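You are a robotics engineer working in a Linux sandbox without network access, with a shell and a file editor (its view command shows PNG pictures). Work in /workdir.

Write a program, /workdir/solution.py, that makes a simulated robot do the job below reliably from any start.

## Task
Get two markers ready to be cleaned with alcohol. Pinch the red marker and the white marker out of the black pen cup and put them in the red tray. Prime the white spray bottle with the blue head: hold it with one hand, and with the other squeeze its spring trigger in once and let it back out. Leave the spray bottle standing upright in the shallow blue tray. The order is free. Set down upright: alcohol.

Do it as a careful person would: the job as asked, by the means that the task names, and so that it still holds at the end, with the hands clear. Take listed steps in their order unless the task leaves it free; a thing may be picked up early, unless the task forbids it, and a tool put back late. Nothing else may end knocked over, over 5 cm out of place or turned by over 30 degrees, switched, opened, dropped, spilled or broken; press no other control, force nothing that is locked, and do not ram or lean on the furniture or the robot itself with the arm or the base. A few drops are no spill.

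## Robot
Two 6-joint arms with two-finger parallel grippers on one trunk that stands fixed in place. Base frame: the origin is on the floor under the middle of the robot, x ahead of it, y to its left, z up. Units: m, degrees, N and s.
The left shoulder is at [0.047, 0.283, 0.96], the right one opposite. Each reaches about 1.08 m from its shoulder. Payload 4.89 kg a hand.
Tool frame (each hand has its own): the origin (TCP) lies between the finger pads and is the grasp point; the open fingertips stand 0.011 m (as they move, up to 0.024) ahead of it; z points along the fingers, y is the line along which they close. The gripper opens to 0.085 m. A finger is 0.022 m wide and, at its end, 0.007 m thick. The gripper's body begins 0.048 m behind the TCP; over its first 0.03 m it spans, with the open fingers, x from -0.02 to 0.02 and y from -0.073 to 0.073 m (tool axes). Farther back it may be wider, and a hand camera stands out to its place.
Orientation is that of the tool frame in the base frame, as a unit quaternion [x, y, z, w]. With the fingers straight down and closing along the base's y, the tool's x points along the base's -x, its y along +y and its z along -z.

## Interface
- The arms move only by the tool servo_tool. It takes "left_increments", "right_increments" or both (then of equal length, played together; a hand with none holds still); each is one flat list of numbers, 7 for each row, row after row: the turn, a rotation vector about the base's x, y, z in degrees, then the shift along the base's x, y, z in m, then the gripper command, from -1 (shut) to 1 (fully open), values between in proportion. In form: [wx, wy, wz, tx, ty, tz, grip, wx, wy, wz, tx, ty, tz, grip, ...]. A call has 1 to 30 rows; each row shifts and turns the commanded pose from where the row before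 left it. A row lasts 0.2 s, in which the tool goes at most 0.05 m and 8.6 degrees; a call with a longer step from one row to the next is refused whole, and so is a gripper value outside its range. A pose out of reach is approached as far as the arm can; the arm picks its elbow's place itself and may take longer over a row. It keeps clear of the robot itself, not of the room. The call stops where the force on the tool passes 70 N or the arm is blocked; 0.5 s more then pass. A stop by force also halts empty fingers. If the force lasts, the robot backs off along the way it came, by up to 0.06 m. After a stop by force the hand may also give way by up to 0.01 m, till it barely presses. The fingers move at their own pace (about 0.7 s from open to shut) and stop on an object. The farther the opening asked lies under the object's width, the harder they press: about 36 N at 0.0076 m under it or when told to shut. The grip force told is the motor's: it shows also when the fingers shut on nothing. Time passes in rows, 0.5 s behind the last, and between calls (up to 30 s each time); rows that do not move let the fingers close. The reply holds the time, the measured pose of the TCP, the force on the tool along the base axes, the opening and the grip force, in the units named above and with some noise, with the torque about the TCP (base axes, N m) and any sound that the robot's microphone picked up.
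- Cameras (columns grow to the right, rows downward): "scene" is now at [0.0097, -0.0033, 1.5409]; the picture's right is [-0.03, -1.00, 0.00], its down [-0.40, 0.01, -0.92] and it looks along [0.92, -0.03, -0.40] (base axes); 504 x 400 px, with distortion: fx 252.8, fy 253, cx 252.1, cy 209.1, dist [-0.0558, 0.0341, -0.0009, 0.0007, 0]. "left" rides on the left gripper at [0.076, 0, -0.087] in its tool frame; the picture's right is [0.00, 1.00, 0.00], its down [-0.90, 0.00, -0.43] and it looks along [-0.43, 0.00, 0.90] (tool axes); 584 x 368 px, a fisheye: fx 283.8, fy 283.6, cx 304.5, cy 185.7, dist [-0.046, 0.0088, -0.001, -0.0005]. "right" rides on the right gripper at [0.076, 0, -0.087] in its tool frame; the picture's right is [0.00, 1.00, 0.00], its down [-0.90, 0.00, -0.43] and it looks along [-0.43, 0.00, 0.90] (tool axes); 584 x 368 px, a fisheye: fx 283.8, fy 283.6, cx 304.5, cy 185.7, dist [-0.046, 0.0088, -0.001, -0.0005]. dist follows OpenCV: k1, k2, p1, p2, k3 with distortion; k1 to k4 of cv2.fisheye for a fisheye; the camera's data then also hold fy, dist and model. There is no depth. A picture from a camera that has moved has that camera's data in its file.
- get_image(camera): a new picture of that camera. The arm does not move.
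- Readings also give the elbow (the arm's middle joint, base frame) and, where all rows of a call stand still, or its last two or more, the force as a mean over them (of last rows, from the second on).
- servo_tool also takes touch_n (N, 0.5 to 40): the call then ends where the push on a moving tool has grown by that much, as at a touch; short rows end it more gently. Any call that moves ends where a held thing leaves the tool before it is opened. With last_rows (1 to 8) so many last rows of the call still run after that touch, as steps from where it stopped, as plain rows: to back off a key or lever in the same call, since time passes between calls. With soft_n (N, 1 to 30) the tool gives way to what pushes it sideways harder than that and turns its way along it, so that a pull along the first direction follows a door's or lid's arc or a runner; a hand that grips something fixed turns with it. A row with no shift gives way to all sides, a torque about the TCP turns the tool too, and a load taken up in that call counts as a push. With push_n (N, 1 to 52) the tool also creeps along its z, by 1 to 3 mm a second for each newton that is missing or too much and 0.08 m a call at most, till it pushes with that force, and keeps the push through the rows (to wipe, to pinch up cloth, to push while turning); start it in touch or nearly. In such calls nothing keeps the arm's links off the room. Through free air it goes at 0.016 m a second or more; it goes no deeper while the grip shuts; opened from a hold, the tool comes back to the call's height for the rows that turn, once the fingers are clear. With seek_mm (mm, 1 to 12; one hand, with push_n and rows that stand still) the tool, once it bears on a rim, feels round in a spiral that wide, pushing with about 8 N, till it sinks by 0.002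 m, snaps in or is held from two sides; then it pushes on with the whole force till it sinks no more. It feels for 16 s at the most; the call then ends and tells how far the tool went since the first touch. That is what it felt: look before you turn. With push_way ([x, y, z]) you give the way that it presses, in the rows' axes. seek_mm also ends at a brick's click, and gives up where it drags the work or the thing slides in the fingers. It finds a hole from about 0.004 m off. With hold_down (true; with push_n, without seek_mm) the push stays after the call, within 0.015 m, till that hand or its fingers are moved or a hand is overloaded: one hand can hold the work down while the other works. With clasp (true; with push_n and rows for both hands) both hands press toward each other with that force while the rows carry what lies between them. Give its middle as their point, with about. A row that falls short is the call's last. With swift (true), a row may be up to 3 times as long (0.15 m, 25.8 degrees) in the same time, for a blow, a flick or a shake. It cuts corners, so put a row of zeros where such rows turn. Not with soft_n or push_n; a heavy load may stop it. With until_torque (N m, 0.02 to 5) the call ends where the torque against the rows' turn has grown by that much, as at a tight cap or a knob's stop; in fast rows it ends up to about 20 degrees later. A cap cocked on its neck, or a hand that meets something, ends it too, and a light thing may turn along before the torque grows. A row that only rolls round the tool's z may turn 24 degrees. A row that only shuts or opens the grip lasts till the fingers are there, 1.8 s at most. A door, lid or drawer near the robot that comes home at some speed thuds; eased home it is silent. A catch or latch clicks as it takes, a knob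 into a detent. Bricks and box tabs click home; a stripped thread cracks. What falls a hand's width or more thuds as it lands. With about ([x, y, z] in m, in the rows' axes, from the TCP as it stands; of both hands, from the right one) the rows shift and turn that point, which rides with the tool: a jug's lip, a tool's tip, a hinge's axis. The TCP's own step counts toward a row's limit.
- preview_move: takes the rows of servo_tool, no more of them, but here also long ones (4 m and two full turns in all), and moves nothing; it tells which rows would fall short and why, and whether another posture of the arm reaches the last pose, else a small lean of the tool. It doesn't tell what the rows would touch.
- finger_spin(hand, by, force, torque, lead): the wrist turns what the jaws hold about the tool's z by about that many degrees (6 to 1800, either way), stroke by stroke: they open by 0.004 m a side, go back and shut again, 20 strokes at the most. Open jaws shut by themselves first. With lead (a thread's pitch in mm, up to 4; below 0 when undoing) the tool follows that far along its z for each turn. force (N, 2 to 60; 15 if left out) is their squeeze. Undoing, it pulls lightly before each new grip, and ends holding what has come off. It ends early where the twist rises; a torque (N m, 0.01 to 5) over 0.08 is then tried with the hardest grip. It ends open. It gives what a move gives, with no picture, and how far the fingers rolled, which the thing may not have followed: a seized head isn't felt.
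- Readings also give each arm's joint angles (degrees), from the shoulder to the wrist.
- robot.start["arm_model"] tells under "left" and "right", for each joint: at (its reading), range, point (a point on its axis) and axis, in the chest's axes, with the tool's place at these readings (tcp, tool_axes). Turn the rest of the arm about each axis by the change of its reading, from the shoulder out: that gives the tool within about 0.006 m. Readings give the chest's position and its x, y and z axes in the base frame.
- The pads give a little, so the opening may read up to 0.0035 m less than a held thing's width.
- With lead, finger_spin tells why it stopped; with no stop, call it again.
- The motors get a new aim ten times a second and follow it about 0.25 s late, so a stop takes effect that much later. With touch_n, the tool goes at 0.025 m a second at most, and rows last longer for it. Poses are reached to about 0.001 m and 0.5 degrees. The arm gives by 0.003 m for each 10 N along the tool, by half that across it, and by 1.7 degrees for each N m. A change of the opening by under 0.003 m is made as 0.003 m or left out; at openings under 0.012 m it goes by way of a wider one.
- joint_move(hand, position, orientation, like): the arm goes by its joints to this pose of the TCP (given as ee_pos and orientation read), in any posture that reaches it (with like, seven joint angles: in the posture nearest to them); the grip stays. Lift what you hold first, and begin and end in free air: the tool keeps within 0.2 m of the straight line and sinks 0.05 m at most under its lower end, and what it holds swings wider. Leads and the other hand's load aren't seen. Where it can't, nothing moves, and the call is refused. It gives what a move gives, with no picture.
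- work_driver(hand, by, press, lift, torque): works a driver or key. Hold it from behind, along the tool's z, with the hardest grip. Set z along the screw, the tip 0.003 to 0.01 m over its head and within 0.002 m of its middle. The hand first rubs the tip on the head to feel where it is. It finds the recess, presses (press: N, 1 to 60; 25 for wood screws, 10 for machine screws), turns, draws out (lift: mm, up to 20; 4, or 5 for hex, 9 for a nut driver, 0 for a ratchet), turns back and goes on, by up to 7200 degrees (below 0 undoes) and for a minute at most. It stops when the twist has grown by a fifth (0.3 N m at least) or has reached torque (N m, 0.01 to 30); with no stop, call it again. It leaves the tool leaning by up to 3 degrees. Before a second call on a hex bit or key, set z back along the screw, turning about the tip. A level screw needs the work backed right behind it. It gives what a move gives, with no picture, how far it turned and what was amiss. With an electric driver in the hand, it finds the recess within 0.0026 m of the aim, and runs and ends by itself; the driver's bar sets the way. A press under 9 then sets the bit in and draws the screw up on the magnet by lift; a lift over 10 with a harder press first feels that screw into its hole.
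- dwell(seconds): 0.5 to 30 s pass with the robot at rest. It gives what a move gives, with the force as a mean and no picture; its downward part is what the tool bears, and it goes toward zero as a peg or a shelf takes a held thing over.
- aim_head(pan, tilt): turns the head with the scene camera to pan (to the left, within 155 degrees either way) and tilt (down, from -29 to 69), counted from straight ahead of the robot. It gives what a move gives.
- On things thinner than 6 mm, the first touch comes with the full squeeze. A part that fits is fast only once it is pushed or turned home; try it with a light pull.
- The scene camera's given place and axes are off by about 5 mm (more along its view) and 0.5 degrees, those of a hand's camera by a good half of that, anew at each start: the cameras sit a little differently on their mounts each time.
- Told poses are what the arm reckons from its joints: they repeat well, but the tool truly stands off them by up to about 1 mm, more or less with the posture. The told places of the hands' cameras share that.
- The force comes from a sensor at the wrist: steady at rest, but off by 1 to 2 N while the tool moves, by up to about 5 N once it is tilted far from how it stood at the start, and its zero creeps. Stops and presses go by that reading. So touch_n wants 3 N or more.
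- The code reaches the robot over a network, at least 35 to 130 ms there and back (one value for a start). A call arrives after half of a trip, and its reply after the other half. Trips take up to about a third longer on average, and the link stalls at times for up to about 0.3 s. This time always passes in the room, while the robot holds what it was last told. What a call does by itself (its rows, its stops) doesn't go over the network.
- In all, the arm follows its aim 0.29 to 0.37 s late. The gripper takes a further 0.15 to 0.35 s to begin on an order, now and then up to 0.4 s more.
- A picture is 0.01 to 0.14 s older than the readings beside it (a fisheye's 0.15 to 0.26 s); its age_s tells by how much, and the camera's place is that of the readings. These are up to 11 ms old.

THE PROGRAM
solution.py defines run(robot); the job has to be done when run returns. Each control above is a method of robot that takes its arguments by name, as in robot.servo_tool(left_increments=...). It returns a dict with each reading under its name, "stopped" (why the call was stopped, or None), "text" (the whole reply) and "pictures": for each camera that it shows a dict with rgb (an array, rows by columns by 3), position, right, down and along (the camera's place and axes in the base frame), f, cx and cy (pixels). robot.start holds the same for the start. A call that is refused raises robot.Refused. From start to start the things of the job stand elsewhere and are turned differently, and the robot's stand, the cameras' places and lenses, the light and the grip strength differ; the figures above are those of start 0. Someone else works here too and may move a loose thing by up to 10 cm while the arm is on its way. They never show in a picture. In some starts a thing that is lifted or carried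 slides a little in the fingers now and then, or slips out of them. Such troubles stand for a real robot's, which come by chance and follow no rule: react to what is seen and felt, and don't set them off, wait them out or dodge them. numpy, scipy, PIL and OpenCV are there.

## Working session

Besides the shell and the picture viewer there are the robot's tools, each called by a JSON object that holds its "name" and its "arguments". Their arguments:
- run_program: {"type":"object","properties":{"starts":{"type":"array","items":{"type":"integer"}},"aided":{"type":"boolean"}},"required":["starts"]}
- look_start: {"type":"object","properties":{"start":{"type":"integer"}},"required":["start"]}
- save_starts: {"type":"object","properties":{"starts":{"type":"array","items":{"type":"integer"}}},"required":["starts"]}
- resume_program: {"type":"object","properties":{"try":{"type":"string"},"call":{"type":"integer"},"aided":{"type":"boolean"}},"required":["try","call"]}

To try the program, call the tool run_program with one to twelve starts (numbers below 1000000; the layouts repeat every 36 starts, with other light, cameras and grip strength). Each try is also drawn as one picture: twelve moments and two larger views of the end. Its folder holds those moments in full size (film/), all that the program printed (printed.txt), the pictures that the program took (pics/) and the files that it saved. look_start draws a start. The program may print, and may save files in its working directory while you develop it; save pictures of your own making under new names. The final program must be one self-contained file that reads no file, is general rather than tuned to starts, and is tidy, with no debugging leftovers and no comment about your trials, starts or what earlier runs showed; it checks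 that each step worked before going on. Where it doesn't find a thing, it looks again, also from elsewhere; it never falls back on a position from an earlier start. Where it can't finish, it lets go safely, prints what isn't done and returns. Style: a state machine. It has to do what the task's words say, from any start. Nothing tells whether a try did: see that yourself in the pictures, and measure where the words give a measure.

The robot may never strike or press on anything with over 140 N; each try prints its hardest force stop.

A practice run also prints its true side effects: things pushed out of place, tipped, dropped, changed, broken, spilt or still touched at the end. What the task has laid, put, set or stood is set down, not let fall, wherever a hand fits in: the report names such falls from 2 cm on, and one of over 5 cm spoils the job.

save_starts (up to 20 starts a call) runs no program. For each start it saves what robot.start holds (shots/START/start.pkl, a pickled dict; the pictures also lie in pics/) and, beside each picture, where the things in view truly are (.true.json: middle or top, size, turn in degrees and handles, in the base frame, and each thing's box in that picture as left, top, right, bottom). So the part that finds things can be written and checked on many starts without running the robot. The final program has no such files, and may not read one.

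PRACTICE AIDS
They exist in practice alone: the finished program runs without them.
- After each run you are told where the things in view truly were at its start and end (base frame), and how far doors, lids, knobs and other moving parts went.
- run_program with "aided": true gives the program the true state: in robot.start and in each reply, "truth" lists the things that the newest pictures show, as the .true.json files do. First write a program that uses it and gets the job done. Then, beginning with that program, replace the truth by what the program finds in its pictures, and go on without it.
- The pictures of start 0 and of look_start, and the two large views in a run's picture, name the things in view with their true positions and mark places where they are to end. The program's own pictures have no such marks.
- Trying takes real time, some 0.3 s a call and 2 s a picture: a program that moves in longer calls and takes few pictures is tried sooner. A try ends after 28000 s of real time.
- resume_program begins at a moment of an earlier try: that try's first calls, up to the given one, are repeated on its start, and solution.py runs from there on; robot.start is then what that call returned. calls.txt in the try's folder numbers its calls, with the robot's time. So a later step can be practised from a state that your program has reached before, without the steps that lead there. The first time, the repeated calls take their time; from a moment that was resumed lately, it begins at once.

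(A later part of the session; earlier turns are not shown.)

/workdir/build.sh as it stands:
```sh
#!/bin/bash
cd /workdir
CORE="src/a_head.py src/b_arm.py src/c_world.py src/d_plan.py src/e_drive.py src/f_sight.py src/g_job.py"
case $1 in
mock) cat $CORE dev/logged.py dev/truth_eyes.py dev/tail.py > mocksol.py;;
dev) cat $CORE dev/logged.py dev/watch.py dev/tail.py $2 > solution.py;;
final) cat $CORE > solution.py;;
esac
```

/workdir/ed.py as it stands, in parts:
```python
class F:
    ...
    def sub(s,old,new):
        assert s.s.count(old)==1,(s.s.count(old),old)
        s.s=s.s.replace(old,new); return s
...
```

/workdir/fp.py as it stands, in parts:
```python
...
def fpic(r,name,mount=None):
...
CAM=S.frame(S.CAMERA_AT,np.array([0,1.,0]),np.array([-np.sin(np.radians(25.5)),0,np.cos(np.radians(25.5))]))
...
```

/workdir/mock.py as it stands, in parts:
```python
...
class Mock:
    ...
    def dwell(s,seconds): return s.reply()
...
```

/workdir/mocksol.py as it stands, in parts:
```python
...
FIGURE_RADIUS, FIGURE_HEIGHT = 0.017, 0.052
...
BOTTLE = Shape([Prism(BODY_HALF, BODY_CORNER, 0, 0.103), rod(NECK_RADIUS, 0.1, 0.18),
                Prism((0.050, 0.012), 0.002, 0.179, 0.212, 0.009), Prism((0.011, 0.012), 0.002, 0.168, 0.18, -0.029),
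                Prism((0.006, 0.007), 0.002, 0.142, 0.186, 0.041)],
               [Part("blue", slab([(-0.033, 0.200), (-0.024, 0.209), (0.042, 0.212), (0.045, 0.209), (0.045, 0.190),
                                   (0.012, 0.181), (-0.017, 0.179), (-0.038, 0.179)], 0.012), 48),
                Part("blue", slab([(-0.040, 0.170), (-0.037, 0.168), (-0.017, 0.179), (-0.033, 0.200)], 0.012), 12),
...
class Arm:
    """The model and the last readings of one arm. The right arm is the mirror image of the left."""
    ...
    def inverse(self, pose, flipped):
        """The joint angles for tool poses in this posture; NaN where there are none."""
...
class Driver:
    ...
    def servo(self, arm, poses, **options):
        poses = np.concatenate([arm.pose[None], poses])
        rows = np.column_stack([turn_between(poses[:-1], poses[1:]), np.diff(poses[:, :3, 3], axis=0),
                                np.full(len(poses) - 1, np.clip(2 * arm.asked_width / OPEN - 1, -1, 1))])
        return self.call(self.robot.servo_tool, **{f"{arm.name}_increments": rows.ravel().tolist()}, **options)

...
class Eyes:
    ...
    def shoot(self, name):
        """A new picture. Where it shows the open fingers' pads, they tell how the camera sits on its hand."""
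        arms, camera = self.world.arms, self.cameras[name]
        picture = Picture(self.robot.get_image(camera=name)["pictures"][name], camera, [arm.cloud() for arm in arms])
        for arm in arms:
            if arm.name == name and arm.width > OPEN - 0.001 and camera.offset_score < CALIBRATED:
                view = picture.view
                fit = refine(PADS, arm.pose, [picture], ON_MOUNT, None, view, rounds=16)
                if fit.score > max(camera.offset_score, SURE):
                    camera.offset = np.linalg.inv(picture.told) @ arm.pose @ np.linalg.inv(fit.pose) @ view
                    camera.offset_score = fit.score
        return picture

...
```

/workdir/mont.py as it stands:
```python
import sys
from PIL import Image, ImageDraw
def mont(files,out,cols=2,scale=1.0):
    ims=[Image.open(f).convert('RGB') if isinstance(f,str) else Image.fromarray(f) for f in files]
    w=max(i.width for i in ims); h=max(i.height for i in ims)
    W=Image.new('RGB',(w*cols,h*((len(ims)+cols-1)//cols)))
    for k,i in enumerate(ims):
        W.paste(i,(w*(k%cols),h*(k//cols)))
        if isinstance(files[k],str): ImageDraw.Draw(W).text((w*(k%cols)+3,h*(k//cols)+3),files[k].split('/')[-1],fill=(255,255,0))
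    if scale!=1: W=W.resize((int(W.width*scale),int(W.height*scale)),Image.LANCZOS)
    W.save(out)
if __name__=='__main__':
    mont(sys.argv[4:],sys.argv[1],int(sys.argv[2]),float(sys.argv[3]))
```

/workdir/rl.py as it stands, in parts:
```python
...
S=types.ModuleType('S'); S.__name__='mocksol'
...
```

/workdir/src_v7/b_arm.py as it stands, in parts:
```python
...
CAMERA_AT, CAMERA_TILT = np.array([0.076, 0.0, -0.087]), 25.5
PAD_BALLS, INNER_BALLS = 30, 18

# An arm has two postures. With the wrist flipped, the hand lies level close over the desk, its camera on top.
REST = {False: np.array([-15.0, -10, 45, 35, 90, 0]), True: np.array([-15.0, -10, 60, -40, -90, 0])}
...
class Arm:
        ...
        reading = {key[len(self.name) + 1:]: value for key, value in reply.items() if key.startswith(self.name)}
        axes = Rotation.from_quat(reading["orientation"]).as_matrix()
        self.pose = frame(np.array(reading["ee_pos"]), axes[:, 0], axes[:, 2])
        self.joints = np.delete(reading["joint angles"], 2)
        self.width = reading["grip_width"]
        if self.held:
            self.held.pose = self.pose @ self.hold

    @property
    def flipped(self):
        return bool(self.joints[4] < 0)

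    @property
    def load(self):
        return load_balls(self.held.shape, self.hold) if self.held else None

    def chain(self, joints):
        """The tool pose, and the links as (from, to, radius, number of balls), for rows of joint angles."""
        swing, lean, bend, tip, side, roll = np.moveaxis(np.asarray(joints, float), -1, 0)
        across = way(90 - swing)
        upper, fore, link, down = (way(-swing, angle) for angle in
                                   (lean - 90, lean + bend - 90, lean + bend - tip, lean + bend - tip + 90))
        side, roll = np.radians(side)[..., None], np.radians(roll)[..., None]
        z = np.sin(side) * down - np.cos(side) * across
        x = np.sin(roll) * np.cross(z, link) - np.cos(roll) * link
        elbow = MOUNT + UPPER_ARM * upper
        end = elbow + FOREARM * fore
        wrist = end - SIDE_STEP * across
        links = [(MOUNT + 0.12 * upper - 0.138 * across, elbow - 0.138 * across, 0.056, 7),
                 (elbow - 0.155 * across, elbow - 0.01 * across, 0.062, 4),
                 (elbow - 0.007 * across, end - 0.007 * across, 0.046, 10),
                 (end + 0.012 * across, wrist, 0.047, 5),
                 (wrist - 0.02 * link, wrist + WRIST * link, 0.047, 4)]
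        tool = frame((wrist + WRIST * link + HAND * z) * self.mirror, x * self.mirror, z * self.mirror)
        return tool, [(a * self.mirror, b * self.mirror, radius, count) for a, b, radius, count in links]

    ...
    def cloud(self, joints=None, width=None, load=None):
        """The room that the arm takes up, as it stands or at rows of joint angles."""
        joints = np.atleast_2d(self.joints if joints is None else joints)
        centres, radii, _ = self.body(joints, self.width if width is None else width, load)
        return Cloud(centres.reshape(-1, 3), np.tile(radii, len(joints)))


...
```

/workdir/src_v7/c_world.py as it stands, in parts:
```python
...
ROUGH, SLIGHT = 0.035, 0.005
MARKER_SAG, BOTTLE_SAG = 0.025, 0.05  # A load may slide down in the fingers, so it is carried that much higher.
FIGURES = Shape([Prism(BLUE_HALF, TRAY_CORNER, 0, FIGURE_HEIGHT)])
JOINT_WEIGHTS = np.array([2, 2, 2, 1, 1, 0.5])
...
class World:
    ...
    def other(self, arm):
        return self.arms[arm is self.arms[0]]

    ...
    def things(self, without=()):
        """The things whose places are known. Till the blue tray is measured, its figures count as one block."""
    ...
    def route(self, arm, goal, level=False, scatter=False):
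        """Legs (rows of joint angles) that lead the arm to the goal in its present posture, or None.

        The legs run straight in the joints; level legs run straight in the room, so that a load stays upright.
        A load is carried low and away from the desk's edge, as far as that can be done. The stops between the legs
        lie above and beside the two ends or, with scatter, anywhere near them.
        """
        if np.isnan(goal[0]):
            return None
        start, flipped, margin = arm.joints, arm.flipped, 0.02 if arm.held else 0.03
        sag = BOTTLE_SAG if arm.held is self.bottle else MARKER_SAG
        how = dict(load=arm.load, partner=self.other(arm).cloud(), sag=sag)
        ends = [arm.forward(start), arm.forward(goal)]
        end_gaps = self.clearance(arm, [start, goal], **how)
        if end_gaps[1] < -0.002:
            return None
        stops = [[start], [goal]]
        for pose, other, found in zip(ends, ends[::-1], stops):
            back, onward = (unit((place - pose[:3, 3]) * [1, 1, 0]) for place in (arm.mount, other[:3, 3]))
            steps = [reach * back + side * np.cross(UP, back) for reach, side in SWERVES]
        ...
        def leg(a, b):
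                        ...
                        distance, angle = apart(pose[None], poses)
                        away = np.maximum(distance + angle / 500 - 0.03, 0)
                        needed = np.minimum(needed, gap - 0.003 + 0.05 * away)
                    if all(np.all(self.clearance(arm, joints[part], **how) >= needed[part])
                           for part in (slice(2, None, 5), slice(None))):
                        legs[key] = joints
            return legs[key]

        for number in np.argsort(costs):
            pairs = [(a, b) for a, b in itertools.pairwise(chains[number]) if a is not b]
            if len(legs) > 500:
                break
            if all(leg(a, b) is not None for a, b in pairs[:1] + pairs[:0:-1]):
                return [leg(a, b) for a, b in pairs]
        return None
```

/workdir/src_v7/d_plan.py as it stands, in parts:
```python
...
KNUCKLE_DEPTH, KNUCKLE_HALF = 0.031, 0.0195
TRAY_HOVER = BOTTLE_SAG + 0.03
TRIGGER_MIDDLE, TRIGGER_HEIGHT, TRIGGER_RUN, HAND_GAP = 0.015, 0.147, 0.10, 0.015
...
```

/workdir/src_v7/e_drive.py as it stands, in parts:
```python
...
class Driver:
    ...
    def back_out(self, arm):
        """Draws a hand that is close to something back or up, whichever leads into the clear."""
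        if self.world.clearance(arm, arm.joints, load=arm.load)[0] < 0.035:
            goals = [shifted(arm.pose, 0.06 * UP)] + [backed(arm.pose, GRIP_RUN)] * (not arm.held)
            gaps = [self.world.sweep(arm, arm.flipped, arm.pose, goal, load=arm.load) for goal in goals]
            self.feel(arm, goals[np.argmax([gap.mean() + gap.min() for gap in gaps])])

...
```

```bash
cd /workdir; awk '$2>395 && $2<600 {printf "%s %s %s | ", $1,$2,$4}' runs/037_start124/calls.txt | sed 's/servo_tool/s/g;s/get_image/IMG/g'; echo; cat > t.py <<'E'
from fp import *
r='037_start124'
calls=[l.split() for l in open(f'runs/{r}/calls.txt') if l[0].isdigit()]
gi=[l for l in calls if l[3]=='get_image']
pics=sorted(f.split('/')[-1][:-4] for f in glob.glob(f'runs/{r}/pics/*.png') if '000_' not in f)
for l,n in zip(gi,pics):
    if float(l[1])>380 and 'scene' not in n:
        p=fpic(r,n); t=p.told@np.linalg.inv(CAM); a=S.Arm(n[4:])
        print(l[0],l[1],n,t[:3,3].round(3),t[:3,2].round(2),a.inverse(t,True).round(),a.inverse(t,False).round())
E
python3 t.py
```

```text
130 395.8 s | 131 399.1 s | 132 404.8 s | 133 405.9 aim_head | 134 405.9 IMG | 135 410.2 s | 136 410.2 IMG | 137 416.5 s | 138 422.6 s | 139 422.6 IMG | 140 428.4 s | 141 433.9 s | 142 435.8 joint_move | 143 440.8 s | 144 443.2 s | 145 443.3 IMG | 146 467.3 s | 147 469.2 joint_move | 148 473.9 s | 149 474.0 IMG | 150 478.9 s | 151 481.5 s | 152 483.6 s | 153 491.8 s | 154 494.3 s | 155 498.6 s | 156 500.5 s | 157 505.5 s | 158 506.6 aim_head | 159 506.6 IMG | 160 512.0 s | 161 512.1 IMG | 162 512.1 IMG | 163 520.0 s | 164 520.0 IMG | 165 531.5 s | 166 537.0 s | 167 538.1 aim_head | 168 538.2 IMG | 169 544.0 s | 170 544.1 IMG | 171 544.2 IMG | 172 553.6 s | 173 559.4 s | 174 561.5 s | 175 563.8 s | 176 565.5 s | 177 568.0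 s | 178 571.3 s | 179 575.5 s | 180 576.5 aim_head | 181 576.6 IMG | 182 580.6 s | 183 580.7 IMG | 184 584.7 s | 185 584.7 IMG | 186 589.9 s | 187 591.8 joint_move | 188 596.9 s | 189 597.0 IMG | 
136 410.2 167_right [ 0.579 -0.195  1.214] [ 0.91  0.24 -0.33] [  6.  -6.  95. -20. -82.  -3.] [nan nan nan nan nan nan]
139 422.6 170_right [ 0.738 -0.317  1.214] [ 0.    0.94 -0.34] [ -22.   56.   29.  220.  -29. -140.] [-22.  31.  53.  38.  29.  40.]
145 443.3 177_right [ 0.679 -0.095  1.312] [ 0.35 -0.34 -0.87] [nan nan nan nan nan nan] [ 26.  30.  34.  74. 117.  68.]
149 474.0 182_right [ 0.654 -0.208  1.14 ] [ 0.87  0.45 -0.17] [ -5.   2. 103.   4. -58.  -6.] [nan nan nan nan nan nan]
161 512.1 195_left [ 0.745 -0.055  1.276] [ 0.26 -0.97  0.  ] [ 10.  39.  38. -12. -24.   1.] [nan nan nan nan nan nan]
162 512.1 196_right [ 0.833 -0.417  1.219] [ 0.84 -0.51 -0.18] [  -1.   28.   59.  -16. -120.    6.] [nan nan nan nan nan nan]
164 520.0 198_left [0.593 0.014 1.403] [ 0.5  -0.85 -0.16] [  9.  15.  50. -40. -40. -11.] [  9.   3.  93. 171.  40. 169.]
170 544.1 205_left [ 0.627 -0.019  1.288] [ 0.26 -0.97  0.01] [  8.  19.  68.  -2. -23.   1.] [nan nan nan nan nan nan]
171 544.2 206_right [ 0.768 -0.528  1.233] [ 0.84 -0.51 -0.18] [ -14.   15.   74.  -11. -107.    3.] [nan nan nan nan nan nan]
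183 580.7 219_right [ 0.69  -0.556  1.241] [ 0.75 -0.44 -0.49] [-21.  13.  67. -40. -98.   5.] [nan nan nan nan nan nan]
185 584.7 221_right [ 0.654 -0.677  1.155] [0.97 0.26 0.01] [-58.  12.  97.  20. -17.   2.] [nan nan nan nan nan nan]
189 597.0 225_right [ 0.726 -0.728  1.266] [ 0.55  0.55 -0.63] [nan nan nan nan nan nan] [-51.  28.  48.  69.  40.  81.]
193 614.5 230_right [ 0.731 -0.582  1.14 ] [ 0.84 -0.52 -0.17] [ -21.   12.   92.    4. -101.    2.] [nan nan nan nan nan nan]
200 637.0 237_left [ 0.746 -0.054  1.266] [ 0.26 -0.96  0.01] [ 10.  39.  41.  -9. -25.   2.] [nan nan nan nan nan nan]
201 637.0 238_right [ 0.836 -0.417  1.208] [ 0.85 -0.5  -0.17] [  -1.   28.   61.  -13. -119.    6.] [nan nan nan nan nan nan]
212 668.7 250_right [ 0.678 -0.413  1.217] [ 0.94 -0.   -0.33] [-19.   1.  88. -21. -72.  -7.] [nan nan nan nan nan nan]
215 681.2 253_right [ 0.76  -0.555  1.218] [ 0.47  0.82 -0.33] [ -41.   58.   22.  231.  -22. -121.] [-41.  25.  65.  61.  22.  59.]
220 700.1 259_right [ 0.79  -0.319  1.299] [ 0.32 -0.55 -0.77] [nan nan nan nan nan nan] [  9.  30.  40.  87. 127.  63.]
```

View /workdir/runs/037_start124/film.png

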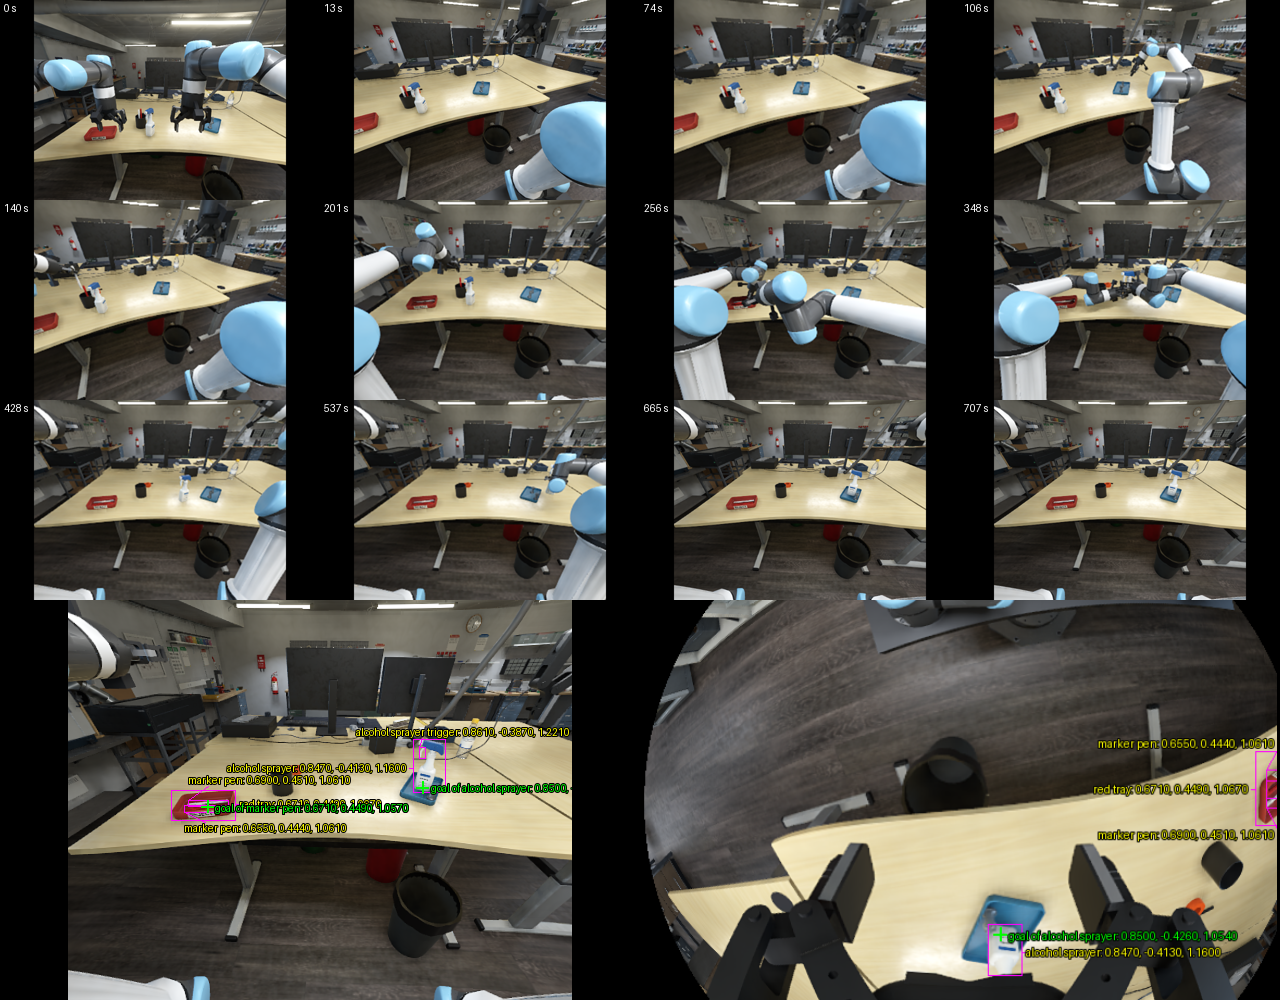

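```bash
cd /workdir; cat > solution.py <<'E'
def run(robot):
    print(robot.start["text"][:900])
    r = robot.dwell(seconds=2)
    print(r["right_ee_pos"], r["right_joint angles"], r["right_wrist_force"])
E
```

```text
(no output)
```

{"name": "resume_program", "arguments": {"try": "037_start124", "call": 156, "aided": true}}

```text
start 124: the program ran to its end; ended at 503 s after 1 calls; force stops 0; side effects: solvent is still touched; picture: runs/038_start124/film.png
truly, at the start (base frame, m): alcohol sprayer middle [0.683, 0.094, 1.156], turned -23.0 degrees; alcohol sprayer trigger middle [0.656, 0.105, 1.217], turned to -0.0 degrees (shut 0.0, open 20.0); drip tray top [0.851, -0.426, 1.054], turned -31.0 degrees; marker pen middle [0.824, 0.18, 1.129], turned 0.0 degrees; red tray middle [0.671, 0.449, 1.067], turned -78.0 degrees; marker pen middle [0.803, 0.192, 1.129], turned 0.0 degrees; pen cup middle [0.81, 0.18, 1.097], turned 0.0 degrees
truly, at the end (base frame, m): alcohol sprayer middle [0.83, -0.403, 1.211], turned -122.0 degrees; alcohol sprayer trigger middle [0.848, -0.38, 1.271], turned to -0.0 degrees (shut 0.0, open 20.0); drip tray top [0.851, -0.426, 1.054], turned -31.0 degrees; marker pen middle [0.655, 0.444, 1.061], turned -165.0 degrees; red tray middle [0.671, 0.449, 1.067], turned -78.0 degrees; marker pen middle [0.69, 0.451, 1.061], turned 7.0 degrees; wet resin figure middle [0.796, -0.393, 1.08], turned 148.0 degrees; wet resin figure middle [0.885, -0.447, 1.08], turned 149.0 degrees; drip tray middle [0.851, -0.426, 1.062], turned -31.0 degrees; pen cup middle [0.81, 0.18, 1.097], turned 0.0 degrees
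truly, parts that move: alcohol sprayer trigger turns from 0 (shut) to 20 (open) degrees: -0 at the start, -0 to 20 on the way, -0 at the end
t: 500.5
left_ee_pos: [0.5941, 0.0145, 1.3933]
left_orientation: [0.662, -0.38, 0.561, 0.32]
left_wrist_force: [5.0, 1.2, -2.2]
left_moment: [-0.43, 0.0, -0.67]
left_grip_width: 0.0851
left_grip_force: 0.1
left_joint angles: [8.8, 14.6, 0.0, 51.5, -38.8, -40.1, -11.7]
left_elbow: [0.1649, 0.3968, 1.3709]
right_ee_pos: [0.8352, -0.4176, 1.2204]
right_orientation: [0.733, -0.207, 0.624, 0.172]
right_wrist_force: [6.6, -3.1, 22.0]
right_moment: [0.26, 0.19, -0.19]
right_grip_width: 0.0659
right_grip_force: 39.5
right_joint angles: [-0.8, 27.6, 0.0, 59.4, -13.8, -119.9, 5.8]
right_elbow: [0.257, -0.4159, 1.3369]
right joints allow a turn about the tool's z of: [170.0, -180.0]
chest position: [-0.0002, 0.0003, 0.9601]
chest axes: [[1.0, 0.0, 0.0004], [0.0, 1.0, -0.0002], [-0.0004, 0.0002, 1.0]]
head pan, tilt: [1.5, 35.0]
[0.8342, -0.4168, 1.2198] [-0.8, 27.7, 0.0, 59.0, -14.7, -119.8, 6.1] [4.7, -2.3, 22.3]
```

{"name": "resume_program", "arguments": {"try": "037_start124", "call": 155, "aided": true}}

```text
start 124: the program ran to its end; ended at 501 s after 1 calls; force stops 0; side effects: solvent is still touched; picture: runs/039_start124/film.png
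truly, at the start (base frame, m): alcohol sprayer middle [0.683, 0.094, 1.156], turned -23.0 degrees; alcohol sprayer trigger middle [0.656, 0.105, 1.217], turned to -0.0 degrees (shut 0.0, open 20.0); drip tray top [0.851, -0.426, 1.054], turned -31.0 degrees; marker pen middle [0.824, 0.18, 1.129], turned 0.0 degrees; red tray middle [0.671, 0.449, 1.067], turned -78.0 degrees; marker pen middle [0.803, 0.192, 1.129], turned 0.0 degrees; pen cup middle [0.81, 0.18, 1.097], turned 0.0 degrees
truly, at the end (base frame, m): alcohol sprayer middle [0.83, -0.402, 1.241], turned -122.0 degrees; alcohol sprayer trigger middle [0.845, -0.376, 1.302], turned to -0.0 degrees (shut 0.0, open 20.0); drip tray top [0.851, -0.426, 1.054], turned -31.0 degrees; marker pen middle [0.655, 0.444, 1.061], turned -165.0 degrees; red tray middle [0.671, 0.449, 1.067], turned -78.0 degrees; marker pen middle [0.69, 0.451, 1.061], turned 7.0 degrees; wet resin figure middle [0.8, -0.395, 1.08], turned 149.0 degrees; wet resin figure middle [0.885, -0.447, 1.08], turned 149.0 degrees; drip tray middle [0.851, -0.426, 1.062], turned -31.0 degrees; pen cup middle [0.81, 0.18, 1.097], turned 0.0 degrees
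truly, parts that move: alcohol sprayer trigger turns from 0 (shut) to 20 (open) degrees: -0 at the start, -0 to 20 on the way, -0 at the end
t: 498.6
left_ee_pos: [0.5947, 0.0142, 1.393]
left_orientation: [0.662, -0.38, 0.561, 0.32]
left_wrist_force: [5.0, 1.8, -2.0]
left_moment: [-0.42, 0.01, -0.71]
left_grip_width: 0.0851
left_grip_force: 0.1
left_joint angles: [8.8, 14.6, 0.0, 51.5, -38.8, -40.1, -11.7]
left_elbow: [0.1649, 0.3968, 1.3709]
right_ee_pos: [0.8346, -0.4158, 1.2524]
right_orientation: [0.739, -0.205, 0.618, 0.172]
right_wrist_force: [1.2, -0.5, -1.5]
right_moment: [0.27, 0.19, -0.19]
right_grip_width: 0.0659
right_grip_force: 39.7
right_joint angles: [-0.6, 28.4, 0.0, 52.9, -20.5, -120.0, 5.9]
right_elbow: [0.262, -0.4149, 1.3339]
right joints allow a turn about the tool's z of: [170.0, -180.0]
chest position: [0.0002, -0.0, 0.9601]
chest axes: [[1.0, 0.0, -0.0001], [0.0, 1.0, 0.0001], [0.0001, -0.0001, 1.0]]
head pan, tilt: [1.5, 35.0]
[0.8346, -0.4158, 1.2525] [-0.7, 28.4, 0.0, 52.9, -20.5, -120.0, 5.9] [1.4, -0.3, -1.6]
```

```bash
cd /workdir; ./build.sh final; md5sum solution.py
```

```text
e3c13d2226d2e23a1f4521d0d73e5097  solution.py
```

```bash
cd /workdir; cat > solution.py <<'E'
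import numpy as np
from scipy.spatial.transform import Rotation
def run(robot):
    r = robot.start
    R = Rotation.from_quat(r["right_orientation"]).as_matrix()
    print(r["t"], r["right_ee_pos"], R[:,2].round(2), r["right_grip_width"], r["right_wrist_force"], r["right_moment"], r["stopped"])
E
python3 - <<'E'
import subprocess
P='/workdir/runs/037_start124/pics/'
subprocess.run(['python3','/workdir/mont.py','/workdir/m.png','3','0.9']+[P+n+'.png' for n in ('182_right','195_left','196_right','198_left','205_left','206_right')])
E
```

```text
(no output)
```

{"name": "resume_program", "arguments": {"try": "037_start124", "call": 152, "aided": true}}

```text
start 124: the program ran to its end; ended at 484 s after 0 calls; force stops 0; side effects: solvent is still touched; picture: runs/040_start124/film.png
truly, at the start (base frame, m): alcohol sprayer middle [0.683, 0.094, 1.156], turned -23.0 degrees; alcohol sprayer trigger middle [0.656, 0.105, 1.217], turned to -0.0 degrees (shut 0.0, open 20.0); drip tray top [0.851, -0.426, 1.054], turned -31.0 degrees; marker pen middle [0.824, 0.18, 1.129], turned 0.0 degrees; red tray middle [0.671, 0.449, 1.067], turned -78.0 degrees; marker pen middle [0.803, 0.192, 1.129], turned 0.0 degrees; pen cup middle [0.81, 0.18, 1.097], turned 0.0 degrees
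truly, at the end (base frame, m): alcohol sprayer middle [0.737, -0.154, 1.196], turned -61.0 degrees; alcohol sprayer trigger middle [0.723, -0.128, 1.257], turned to -0.0 degrees (shut 0.0, open 20.0); drip tray top [0.851, -0.426, 1.054], turned -31.0 degrees; marker pen middle [0.655, 0.444, 1.061], turned -165.0 degrees; red tray middle [0.671, 0.449, 1.067], turned -78.0 degrees; marker pen middle [0.69, 0.451, 1.061], turned 7.0 degrees; wet resin figure middle [0.8, -0.395, 1.08], turned 149.0 degrees; drip tray middle [0.851, -0.426, 1.062], turned -31.0 degrees; wet resin figure middle [0.885, -0.447, 1.08], turned 149.0 degrees; pen cup middle [0.81, 0.18, 1.097], turned 0.0 degrees; tape roll middle [1.0, 0.15, 1.062], turned 0.0 degrees
truly, parts that move: alcohol sprayer trigger turns from 0 (shut) to 20 (open) degrees: -0 at the start, -0 to 20 on the way, -0 at the end
483.6 [0.7344, -0.166, 1.1656] [ 0.87  0.46 -0.17] 0.0666 [0.0, -1.8, -0.9] [0.01, 0.27, -0.06] None
```

{"name": "resume_program", "arguments": {"try": "037_start124", "call": 154, "aided": true}}

```text
start 124: the program ran to its end; ended at 494 s after 0 calls; force stops 0; side effects: solvent is still touched; picture: runs/041_start124/film.png
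truly, at the start (base frame, m): alcohol sprayer middle [0.683, 0.094, 1.156], turned -23.0 degrees; alcohol sprayer trigger middle [0.656, 0.105, 1.217], turned to -0.0 degrees (shut 0.0, open 20.0); drip tray top [0.851, -0.426, 1.054], turned -31.0 degrees; marker pen middle [0.824, 0.18, 1.129], turned 0.0 degrees; red tray middle [0.671, 0.449, 1.067], turned -78.0 degrees; marker pen middle [0.803, 0.192, 1.129], turned 0.0 degrees; pen cup middle [0.81, 0.18, 1.097], turned 0.0 degrees
truly, at the end (base frame, m): alcohol sprayer middle [0.831, -0.12, 1.195], turned -61.0 degrees; alcohol sprayer trigger middle [0.816, -0.094, 1.256], turned to -0.0 degrees (shut 0.0, open 20.0); marker pen middle [0.655, 0.444, 1.061], turned -165.0 degrees; red tray middle [0.671, 0.449, 1.067], turned -78.0 degrees; marker pen middle [0.69, 0.451, 1.061], turned 7.0 degrees; wet resin figure middle [0.8, -0.395, 1.08], turned 149.0 degrees; drip tray middle [0.851, -0.426, 1.062], turned -31.0 degrees; pen cup middle [0.81, 0.18, 1.097], turned 0.0 degrees; wet resin figure middle [0.885, -0.447, 1.08], turned 149.0 degrees; tape roll middle [1.0, 0.15, 1.062], turned 0.0 degrees; marker pen middle [1.05, 0.175, 1.057], turned 0.0 degrees
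truly, parts that move: alcohol sprayer trigger turns from 0 (shut) to 20 (open) degrees: -0 at the start, -0 to -0 on the way, -0 at the end
494.3 [0.8281, -0.1315, 1.1652] [ 0.87  0.46 -0.17] 0.0666 [-0.8, -2.0, -0.5] [-0.01, 0.3, -0.08] None
```

```bash
cd /workdir; ./build.sh final; md5sum solution.py
```

```text
e3c13d2226d2e23a1f4521d0d73e5097  solution.py
```

View /workdir/m.png

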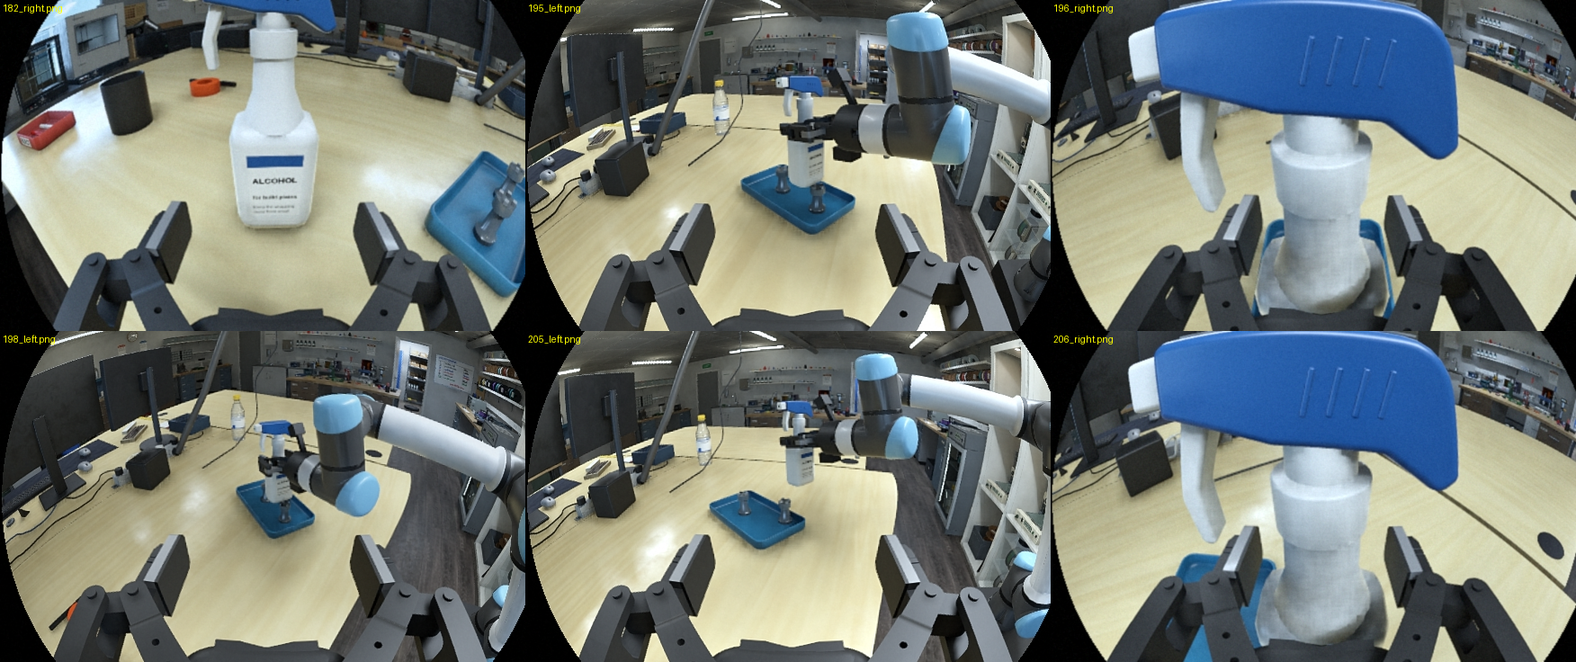

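```bash
cd /workdir; for f in $(grep -l "SETBACK the spray bottle slipped" runs/*/log.txt); do echo "# $f"; grep -v "^   cpu" $f | grep -B5 -A40 "SETBACK the spray bottle slipped" | grep -E "alcohol|locate spray|measure spray|SETBACK" | cut -c1-130 | head -7; done | head -70
```

```text
# runs/012_start18/log.txt
SETBACK the spray bottle slipped out of the right hand
  * locate spray bottle [0.595, -0.271, 1.054] z[0.0, 0.0, 1.0] y154 0.35/1.00 ERR [-133, 221, -28] off 328
  * measure spray bottle [0.595, -0.271, 1.054] z[0.0, 0.0, 1.0] y154 - ERR [-133, 221, -28] off 328
SETBACK the spray bottle is not where it should be
# runs/013_start68/log.txt
        alcohol s [0.683, -0.318, 1.162] y-147.0 t25  | HOLD [-85, 3, -43] F[1.2, 1.5, -0.5]
SETBACK the spray bottle slipped out of the right hand
        alcohol s [0.607, -0.362, 1.177] y-147.0 t25 
        alcohol s [0.511, -0.254, 1.307] y-147.0 t25 
        alcohol s [0.517, -0.405, 1.479] y167.0 t15 
        alcohol s [0.517, -0.406, 1.479] y167.0 t15 
  * locate spray bottle [0.723, -0.291, 1.05] z[-0.01, -0.01, 1.0] y30 - ERR [242, 109, -329] off 414
# runs/017_start80/log.txt
        alcohol s [0.755, -0.071, 1.156] y77.0 t0  | HOLD [-58, -29, 32] F[-0.4, 0.7, 4.4]
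        alcohol s [0.739, -0.077, 1.157] y120.0 t1  | HOLD [-60, -32, 15] F[0.0, -0.1, 5.0]
SETBACK the spray bottle slipped out of the right hand
        alcohol s [0.664, -0.125, 1.17] y121.0 t7 
        alcohol s [0.664, -0.125, 1.169] y121.0 t7 
        alcohol s [0.639, -0.179, 1.249] y121.0 t7 
        alcohol s [0.565, -0.399, 1.499] y61.0 t16 
# runs/019_start93/log.txt
        alcohol s [0.932, -0.142, 1.075] y-90.0 t90  | HOLD [-94, -48, 169] F[0.0, 1.3, -2.5]
SETBACK the spray bottle slipped out of the right hand
  * locate spray bottle [0.831, -0.158, 1.075] z[1.0, 0.0, 0.0] y90 0.43/0.97 ERR [5, -6, 0] off 8
  * measure spray bottle [0.827, -0.154, 1.075] z[1.0, 0.03, 0.0] y92 0.39/0.95 ERR [1, -2, 0] off 5
SETBACK there is no way to grip the bottle
  * locate spray bottle [0.831, -0.158, 1.075] z[1.0, 0.0, 0.0] y90 0.43/0.97 ERR [5, -6, 0] off 8
# runs/020_start93/log.txt
        alcohol s [0.707, -0.638, 1.075] y-179.0 t90 
        alcohol s [0.734, -0.632, 1.075] y-178.0 t90  | HOLD [-14, 26, 41] F[0.3, 0.8, -1.2]
SETBACK the spray bottle slipped out of the right hand
  * locate spray bottle [0.728, -0.543, 1.075] z[-0.02, -1.0, 0.0] y-1 0.55/0.76 ERR [8, -17, 0] off 20
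  * measure spray bottle [0.723, -0.527, 1.075] z[0.02, -1.0, 0.0] y1 0.42/1.00 ERR [2, 0, 0] off 3
        alcohol s [0.735, -0.632, 1.075] y-178.0 t90 
        alcohol s [0.736, -0.633, 1.115] y-178.0 t90  | HOLD [0, 0, 0] F[-0.1, 1.9, -4.8]
```

```bash
cd /workdir; grep -h "hold slide [1-9]" runs/*/log.txt | grep marker | awk '{print $4}' | sort -n | uniq -c | tr '\n' ';'; echo; cat > e.py <<'E'
from ed import F
with F('src/c_world.py') as f:
    f.sub("MARKER_SAG, BOTTLE_SAG = 0.025, 0.05  # A load may slide down in the fingers, so it is carried that much higher.\n","")
    f.sub("        sag = BOTTLE_SAG if arm.held is self.bottle else MARKER_SAG\n        how = dict(load=arm.load, partner=self.other(arm).cloud(), sag=sag)",
          "        how = dict(load=arm.load, partner=self.other(arm).cloud(), sag=arm.sag)")
with F('src/b_arm.py') as f:
    f.sub("PAD_BALLS, INNER_BALLS = 30, 18\n","PAD_BALLS, INNER_BALLS = 30, 18\nMARKER_SAG, BOTTLE_SAG = 0.025, 0.05\n")
    f.sub("""    def chain(self, joints):
""","""    @property
    def sag(self):
        \"\"\"How far the load may slide down in the fingers unnoticed; it is carried that much higher over things.\"\"\"
        return BOTTLE_SAG if self.held and self.held.shape is BOTTLE else MARKER_SAG

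    def chain(self, joints):
""")
with F('src/d_plan.py') as f:
    f.sub("TRAY_HOVER = BOTTLE_SAG + 0.03","TRAY_HOVER = FIGURE_HEIGHT + BOTTLE_SAG + 0.003")
with F('src/e_drive.py') as f:
    f.sub("arm.joints, load=arm.load)[0] < 0.035","arm.joints, load=arm.load, sag=arm.sag)[0] < 0.035")
E
python3 e.py; ./build.sh mock; time bash all.sh > all_new.txt 2>&1; grep -c OK all_new.txt; grep -o "a:h0\.[0-9]*" all_new.txt | sort | uniq -c | tr '\n' ' '; grep -o "grip[lr]" all_new.txt | wc -l; ./build.sh final
```

```text
      1 4;      1 7;      2 8;      1 9;      1 16;      1 24;      2 26;      1 30;      2 35;      3 37;      1 41;      1 42;      1 84;      1 88;
35
     19 a:h0.11       1 a:h0.12      14 a:h0.13       1 a:h0.15 67
real	5m25.333s
user	9m39.168s
sys	0m7.497s
```

```bash
cd /workdir; grep -v OK all_new.txt | cut -c1-400; grep -h "hold slide [3-9][0-9]" runs/*/log.txt | grep marker | cut -c1-140
```

```text
12  41s robot 686s M take_ put_a TP stand put_a take_ stand recov put_a take_ stand recov put_a take_ stand finis [gripr75/180, gripr75/180, gripr75/-90, SETBACK there is no way to carry the spray bottle, STAND_BOTTLE: there is no
  * hold slide 30 here 0.33 best-off 0 dist 0.31 white marker [0.664, 0.42, 1.119] z[-0.82, -0.57, 0.12] y-64 0.52/0.97 ERR [41, 29, 2] off 
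  * hold slide 41 here 0.27 slid 0.33 swung 0.42 dist [0.63, 0.15] red marker [0.744, 0.431, 1.104] z[-0.38, -0.89, 0.27] y-119 - 
  * hold slide 42 here 0.26 slid 0.32 swung 0.41 dist [0.63, 0.63, 0.15] red marker [0.745, 0.432, 1.105] z[-0.37, -0.88, 0.29] y-116 - 
  * hold slide 84 here 0.43 slid 0.49 swung 0.50 dist [0.52, 0.25] red marker [1.027, -0.267, 1.125] z[-0.97, 0.23, -0.0] y77 - 
  * hold slide 37 here 0.44 slid 0.56 swung 0.56 dist [0.5, 0.2] red marker [0.982, -0.256, 1.125] z[-0.97, 0.23, 0.0] y76 - ERR [34, -8, 2]
  * hold slide 35 here 0.37 slid 0.44 swung 0.43 dist [0.5, 0.66, 0.2] red marker [0.98, -0.255, 1.125] z[-0.97, 0.23, 0.0] y76 - ERR [32, -
  * hold slide 35 here 0.30 slid 0.45 swung 0.56 dist [0.3, 0.18] red marker [0.914, -0.247, 1.116] z[-0.96, 0.24, 0.1] y76 - ERR [2, -3, -2
  * hold slide 37 here 0.30 slid 0.51 swung 0.59 dist [0.3, 0.17] red marker [0.911, -0.246, 1.144] z[-0.96, 0.24, 0.11] y76 - ERR [-1, -2, 
  * hold slide 37 here 0.26 slid 0.48 swung 0.56 dist [0.3, 0.37, 0.17] red marker [0.912, -0.247, 1.144] z[-0.96, 0.24, 0.12] y76 - ERR [0,
  * hold slide 88 here 0.25 slid 0.36 swung 0.38 dist [0.71, 0.26] red marker [0.914, 0.426, 1.098] z[-0.72, -0.69, 0.01] y134 - ERR [51, 49
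```

```bash
cd /workdir; cat t4.py; sed -n 1,200p mock.py | tail -45
```

```text
import os,sys
import mock, numpy as np, io, contextlib
S=mock.S; np.set_printoptions(precision=3,suppress=True,linewidth=200)
f0=S.Job.first_route
def fr(self,poses):
    poses=list(poses)
    try: return f0(self,poses)
    except S.Setback:
        a=self.holder; w=self.world; g=a.inverse(poses[0],a.flipped)
        J=a.inverse(S.line(a.pose,poses[0],.03),a.flipped)
        print('FAIL',a.name,a.joints,g,a.pose[:3,3],poses[0][:3,3],w.clearance(a,[a.joints,g],load=a.load,sag=S.SAG,partner=w.other(a).cloud()),file=sys.stderr)
        print(np.column_stack([J.round(),w.clearance(a,J,load=a.load,sag=S.SAG)]),file=sys.stderr); raise SystemExit
S.Job.first_route=fr
with contextlib.redirect_stdout(io.StringIO()): m=mock.Mock(12); S.run(m)
    def servo_tool(s,touch_n=None,**kw):
        stopped=None
        for k,v in kw.items():
            a=s.arms[k.split('_')[0]]; rows=np.reshape(v,(-1,7))
            if len(rows)>30 or np.linalg.norm(rows[:,:3],axis=1).max()>8.6 or np.linalg.norm(rows[:,3:6],axis=1).max()>0.05: raise s.Refused('row too long')
            s.t+=0.2*len(rows)+0.6
            for r in rows:
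                P=a.pose.copy(); P[:3,:3]=Rot.from_rotvec(r[:3],degrees=True).as_matrix()@P[:3,:3]; P[:3,3]+=r[3:6]
                if not s.move(a,P,a.joints[4]<0): stopped='out of reach'; break
                if touch_n and a.obj:
                    t=a.obj[0]; low=S.placed(t['pose'],S.BOTTLE.corners)[:,2].min() if t['name'][0]=='a' else t['centre'][2]-0.007
                    if low<1.0545 and (t['name'][0]!='a' or low<1.0505 or np.linalg.norm(np.subtract(t['centre'],[u for u in s.T if u['name']=='drip tray'][0]['centre'])[:2])<0.1) or S.placed(a.pose,S.hand_balls(0.014)[:30,:3])[:,2].min()-0.004<1.0545: stopped='touch'; break
            ask=(rows[-1,6]+1)/2*0.085
            if abs(ask-getattr(a,'ask',0.085))>1e-3:
                a.ask=ask; a.width=ask; a.obj=None
                for t in s.T:
                    c=np.array(t['centre']); rel=(c-a.pose[:3,3])@a.pose[:3,:3]
                    if t['name']=='marker pen' and ask<0.014 and abs(rel[1])<0.008 and np.linalg.norm(rel)<0.07:
                        a.width=0.0135; a.obj=(t,np.linalg.inv(a.pose)@S.standing(c))
                    if t['name'][0]=='a' and ask<0.05 and np.linalg.norm(rel)<0.1:
                        if ask>0.03: a.width=0.051; continue
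                        g=np.linalg.inv(t['pose'])@a.pose; a.width=0.030 if g[2,3]>.131 else 0.042 if g[2,3]>.106 else 0.05 if abs(g[0,1])<0.7 else 0.066; a.obj=(t,np.linalg.inv(g))
        return s.reply(stopped)
    def joint_move(s,hand,position,orientation,like):
        a=s.arms[hand]; P=np.eye(4); P[:3,:3]=Rot.from_quat(orientation).as_matrix(); P[:3,3]=position
        s.move(a,P,like[5]<0); s.t+=3; return s.reply()
    def aim_head(s,pan,tilt): s.pan=pan; s.t+=1; return s.reply()
    def dwell(s,seconds): return s.reply()
    def get_image(s,camera):
        p=np.array([0,0,1.53]) if camera=='scene' else S.placed(s.arms[camera].pose,S.CAMERA_AT[None])[0]
        return dict(truth=s.reply()['truth'],pictures={camera:dict(position=p)},stopped=None,text='')
if __name__=='__main__':
    verbose=sys.argv[1]=='-v'
    for n in map(int,sys.argv[1+verbose:]):
        out=io.StringIO(); t0=time.time()
        try:
            m=Mock(n)
            with contextlib.redirect_stdout(out): job=S.run(m)
            d=job.world.desk
            out.write(' '.join('%s:h%.2f,e%.2f'%(k,np.array(v)[:,2].max()-1.05,d.read(d.beyond,np.array(v)).max()) for k,v in m.trace.items())+'\n')
        except Exception as e:
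            import traceback; out.write('EXC '+traceback.format_exc()[-700:].replace('\n',' / '))
        L=out.getvalue().split('\n')
        if verbose: print('\n'.join(L))
        print(n,getattr(m,'rest',''),'%.0fs'%(time.time()-t0),'robot %.0fs'%m.t,' '.join(l[3:8] for l in L if l.startswith('==') and l[3:8] not in('choos','measu','surve','searc')),[l for l in L if l and l[0] not in ' ='],flush=True)
```

```bash
cd /workdir; sed -i 's/sag=S.SAG/sag=a.sag/g' t4.py; timeout 300 python3 t4.py 2>&1 | cut -c1-250
```

```text
FAIL right [ -3.9  38.   48.2 -40.3 -31.4 -32.2] [ -34.323   17.706   67.452  -31.744 -136.923   20.334] [ 0.776 -0.127  1.166] [ 0.55  -0.806  1.234] [0.039 0.011]
[[  -4.      38.      48.     -40.     -31.     -32.       0.04 ]
 [  -5.      34.      54.     -36.     -34.     -29.       0.042]
 [  -6.      30.      60.     -32.     -36.     -27.       0.044]
 [  -7.      27.      65.     -29.     -38.     -24.       0.046]
 [  -8.      23.      69.     -26.     -41.     -22.       0.048]
 [  -9.      20.      72.     -24.     -43.     -20.       0.049]
 [ -10.      18.      76.     -22.     -46.     -18.       0.048]
 [ -11.      15.      78.     -21.     -49.     -17.       0.045]
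 [ -12.      13.      81.     -19.     -51.     -15.       0.041]
 [ -13.      11.      83.     -18.     -54.     -14.       0.036]
 [ -14.       9.      85.     -18.     -57.     -12.       0.031]
 [ -15.       7.      87.     -17.     -60.     -11.       0.015]
 [ -16.       5.      88.     -17.     -63.     -10.      -0.004]
 [ -17.       4.      90.     -16.     -65.      -9.      -0.008]
 [ -17.       3.      91.     -16.     -68.      -7.      -0.008]
 [ -18.       2.      92.     -16.     -71.      -6.      -0.014]
 [ -19.       1.      92.     -16.     -75.      -5.      -0.01 ]
 [ -19.      -0.      93.     -16.     -78.      -4.      -0.015]
 [ -20.      -1.      93.     -16.     -81.      -3.      -0.012]
 [ -21.      -1.      93.     -16.     -84.      -2.      -0.015]
 [ -21.      -1.      93.     -16.     -87.      -1.       0.004]
 [ -22.      -2.      93.     -16.     -90.       0.       0.023]
 [ -23.      -2.      93.     -17.     -93.       1.       0.042]
 [ -23.      -1.      92.     -17.     -96.       2.       0.06 ]
 [ -24.      -1.      92.     -18.    -100.       3.       0.06 ]
 [ -24.      -0.      91.     -18.    -103.       4.       0.06 ]
 [ -25.       0.      90.     -18.    -106.       5.       0.06 ]
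 [ -26.       1.      89.     -19.    -109.       6.       0.046]
 [ -26.       2.      88.     -20.    -112.       7.       0.032]
 [ -27.       3.      86.     -20.    -115.       9.       0.022]
 [ -28.       4.      85.     -21.    -118.      10.       0.02 ]
 [ -29.       6.      83.     -22.    -121.      11.       0.016]
 [ -30.       7.      81.     -23.    -123.      12.      -0.001]
 [ -30.       9.      79.     -25.    -126.      14.      -0.005]
 [ -31.      11.      76.     -26.    -129.      15.      -0.003]
 [ -32.      13.      74.     -28.    -132.      17.      -0.002]
 [ -33.      15.      71.     -30.    -134.      19.       0.   ]
 [ -34.      18.      67.     -32.    -137.      20.       0.011]]
```

```bash
cd /workdir; cat > e.py <<'E'
from ed import F
with F('src/c_world.py') as f:
    f.sub("""        for number in np.argsort(costs):
            pairs = [(a, b) for a, b in itertools.pairwise(chains[number]) if a is not b]
            if len(legs) > 500:
                break
            if all(leg(a, b) is not None for a, b in pairs[:1] + pairs[:0:-1]):
                return [leg(a, b) for a, b in pairs]
        return None
""","""        routes = ([(a, b) for a, b in itertools.pairwise(chains[number]) if a is not b] for number in np.argsort(costs))
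        routes = (pairs for pairs in routes if leg(*pairs[0]) is not None and leg(*pairs[-1]) is not None)
        for rank, pairs in enumerate(routes):
            if rank % (1 + rank // 100) == 0 and all(leg(a, b) is not None for a, b in pairs):
                return [leg(a, b) for a, b in pairs]
        return None
""")
    f.sub("""lie above and beside the two ends or, with scatter, anywhere near them.
""","""lie above and beside the two ends or, with scatter, anywhere near them. Costlier routes are tried more sparsely.
""")
E
python3 e.py; ./build.sh mock; time bash all.sh > all_new.txt 2>&1; grep -c OK all_new.txt; grep -o "a:h0\.[0-9]*" all_new.txt | sort | uniq -c | tr '\n' ' '; grep "^12" all_new.txt | cut -c1-200; ./build.sh final;  awk 'length>120' solution.py
```

```text
36
     19 a:h0.11      14 a:h0.13       1 a:h0.15       1 a:h0.17       1 a:h0.24 12  21s robot 539s M take_ put_a TP stand put_a take_ stand finis [gripr75/180, gripr75/180, gripr75/-90, OK, m:h0.22,e-0.21 a:h0.24,e-0.14]
real	4m46.481s
user	8m54.220s
sys	0m7.443s
```

```bash
cd /workdir; ./build.sh dev
```

```text
(no output)
```

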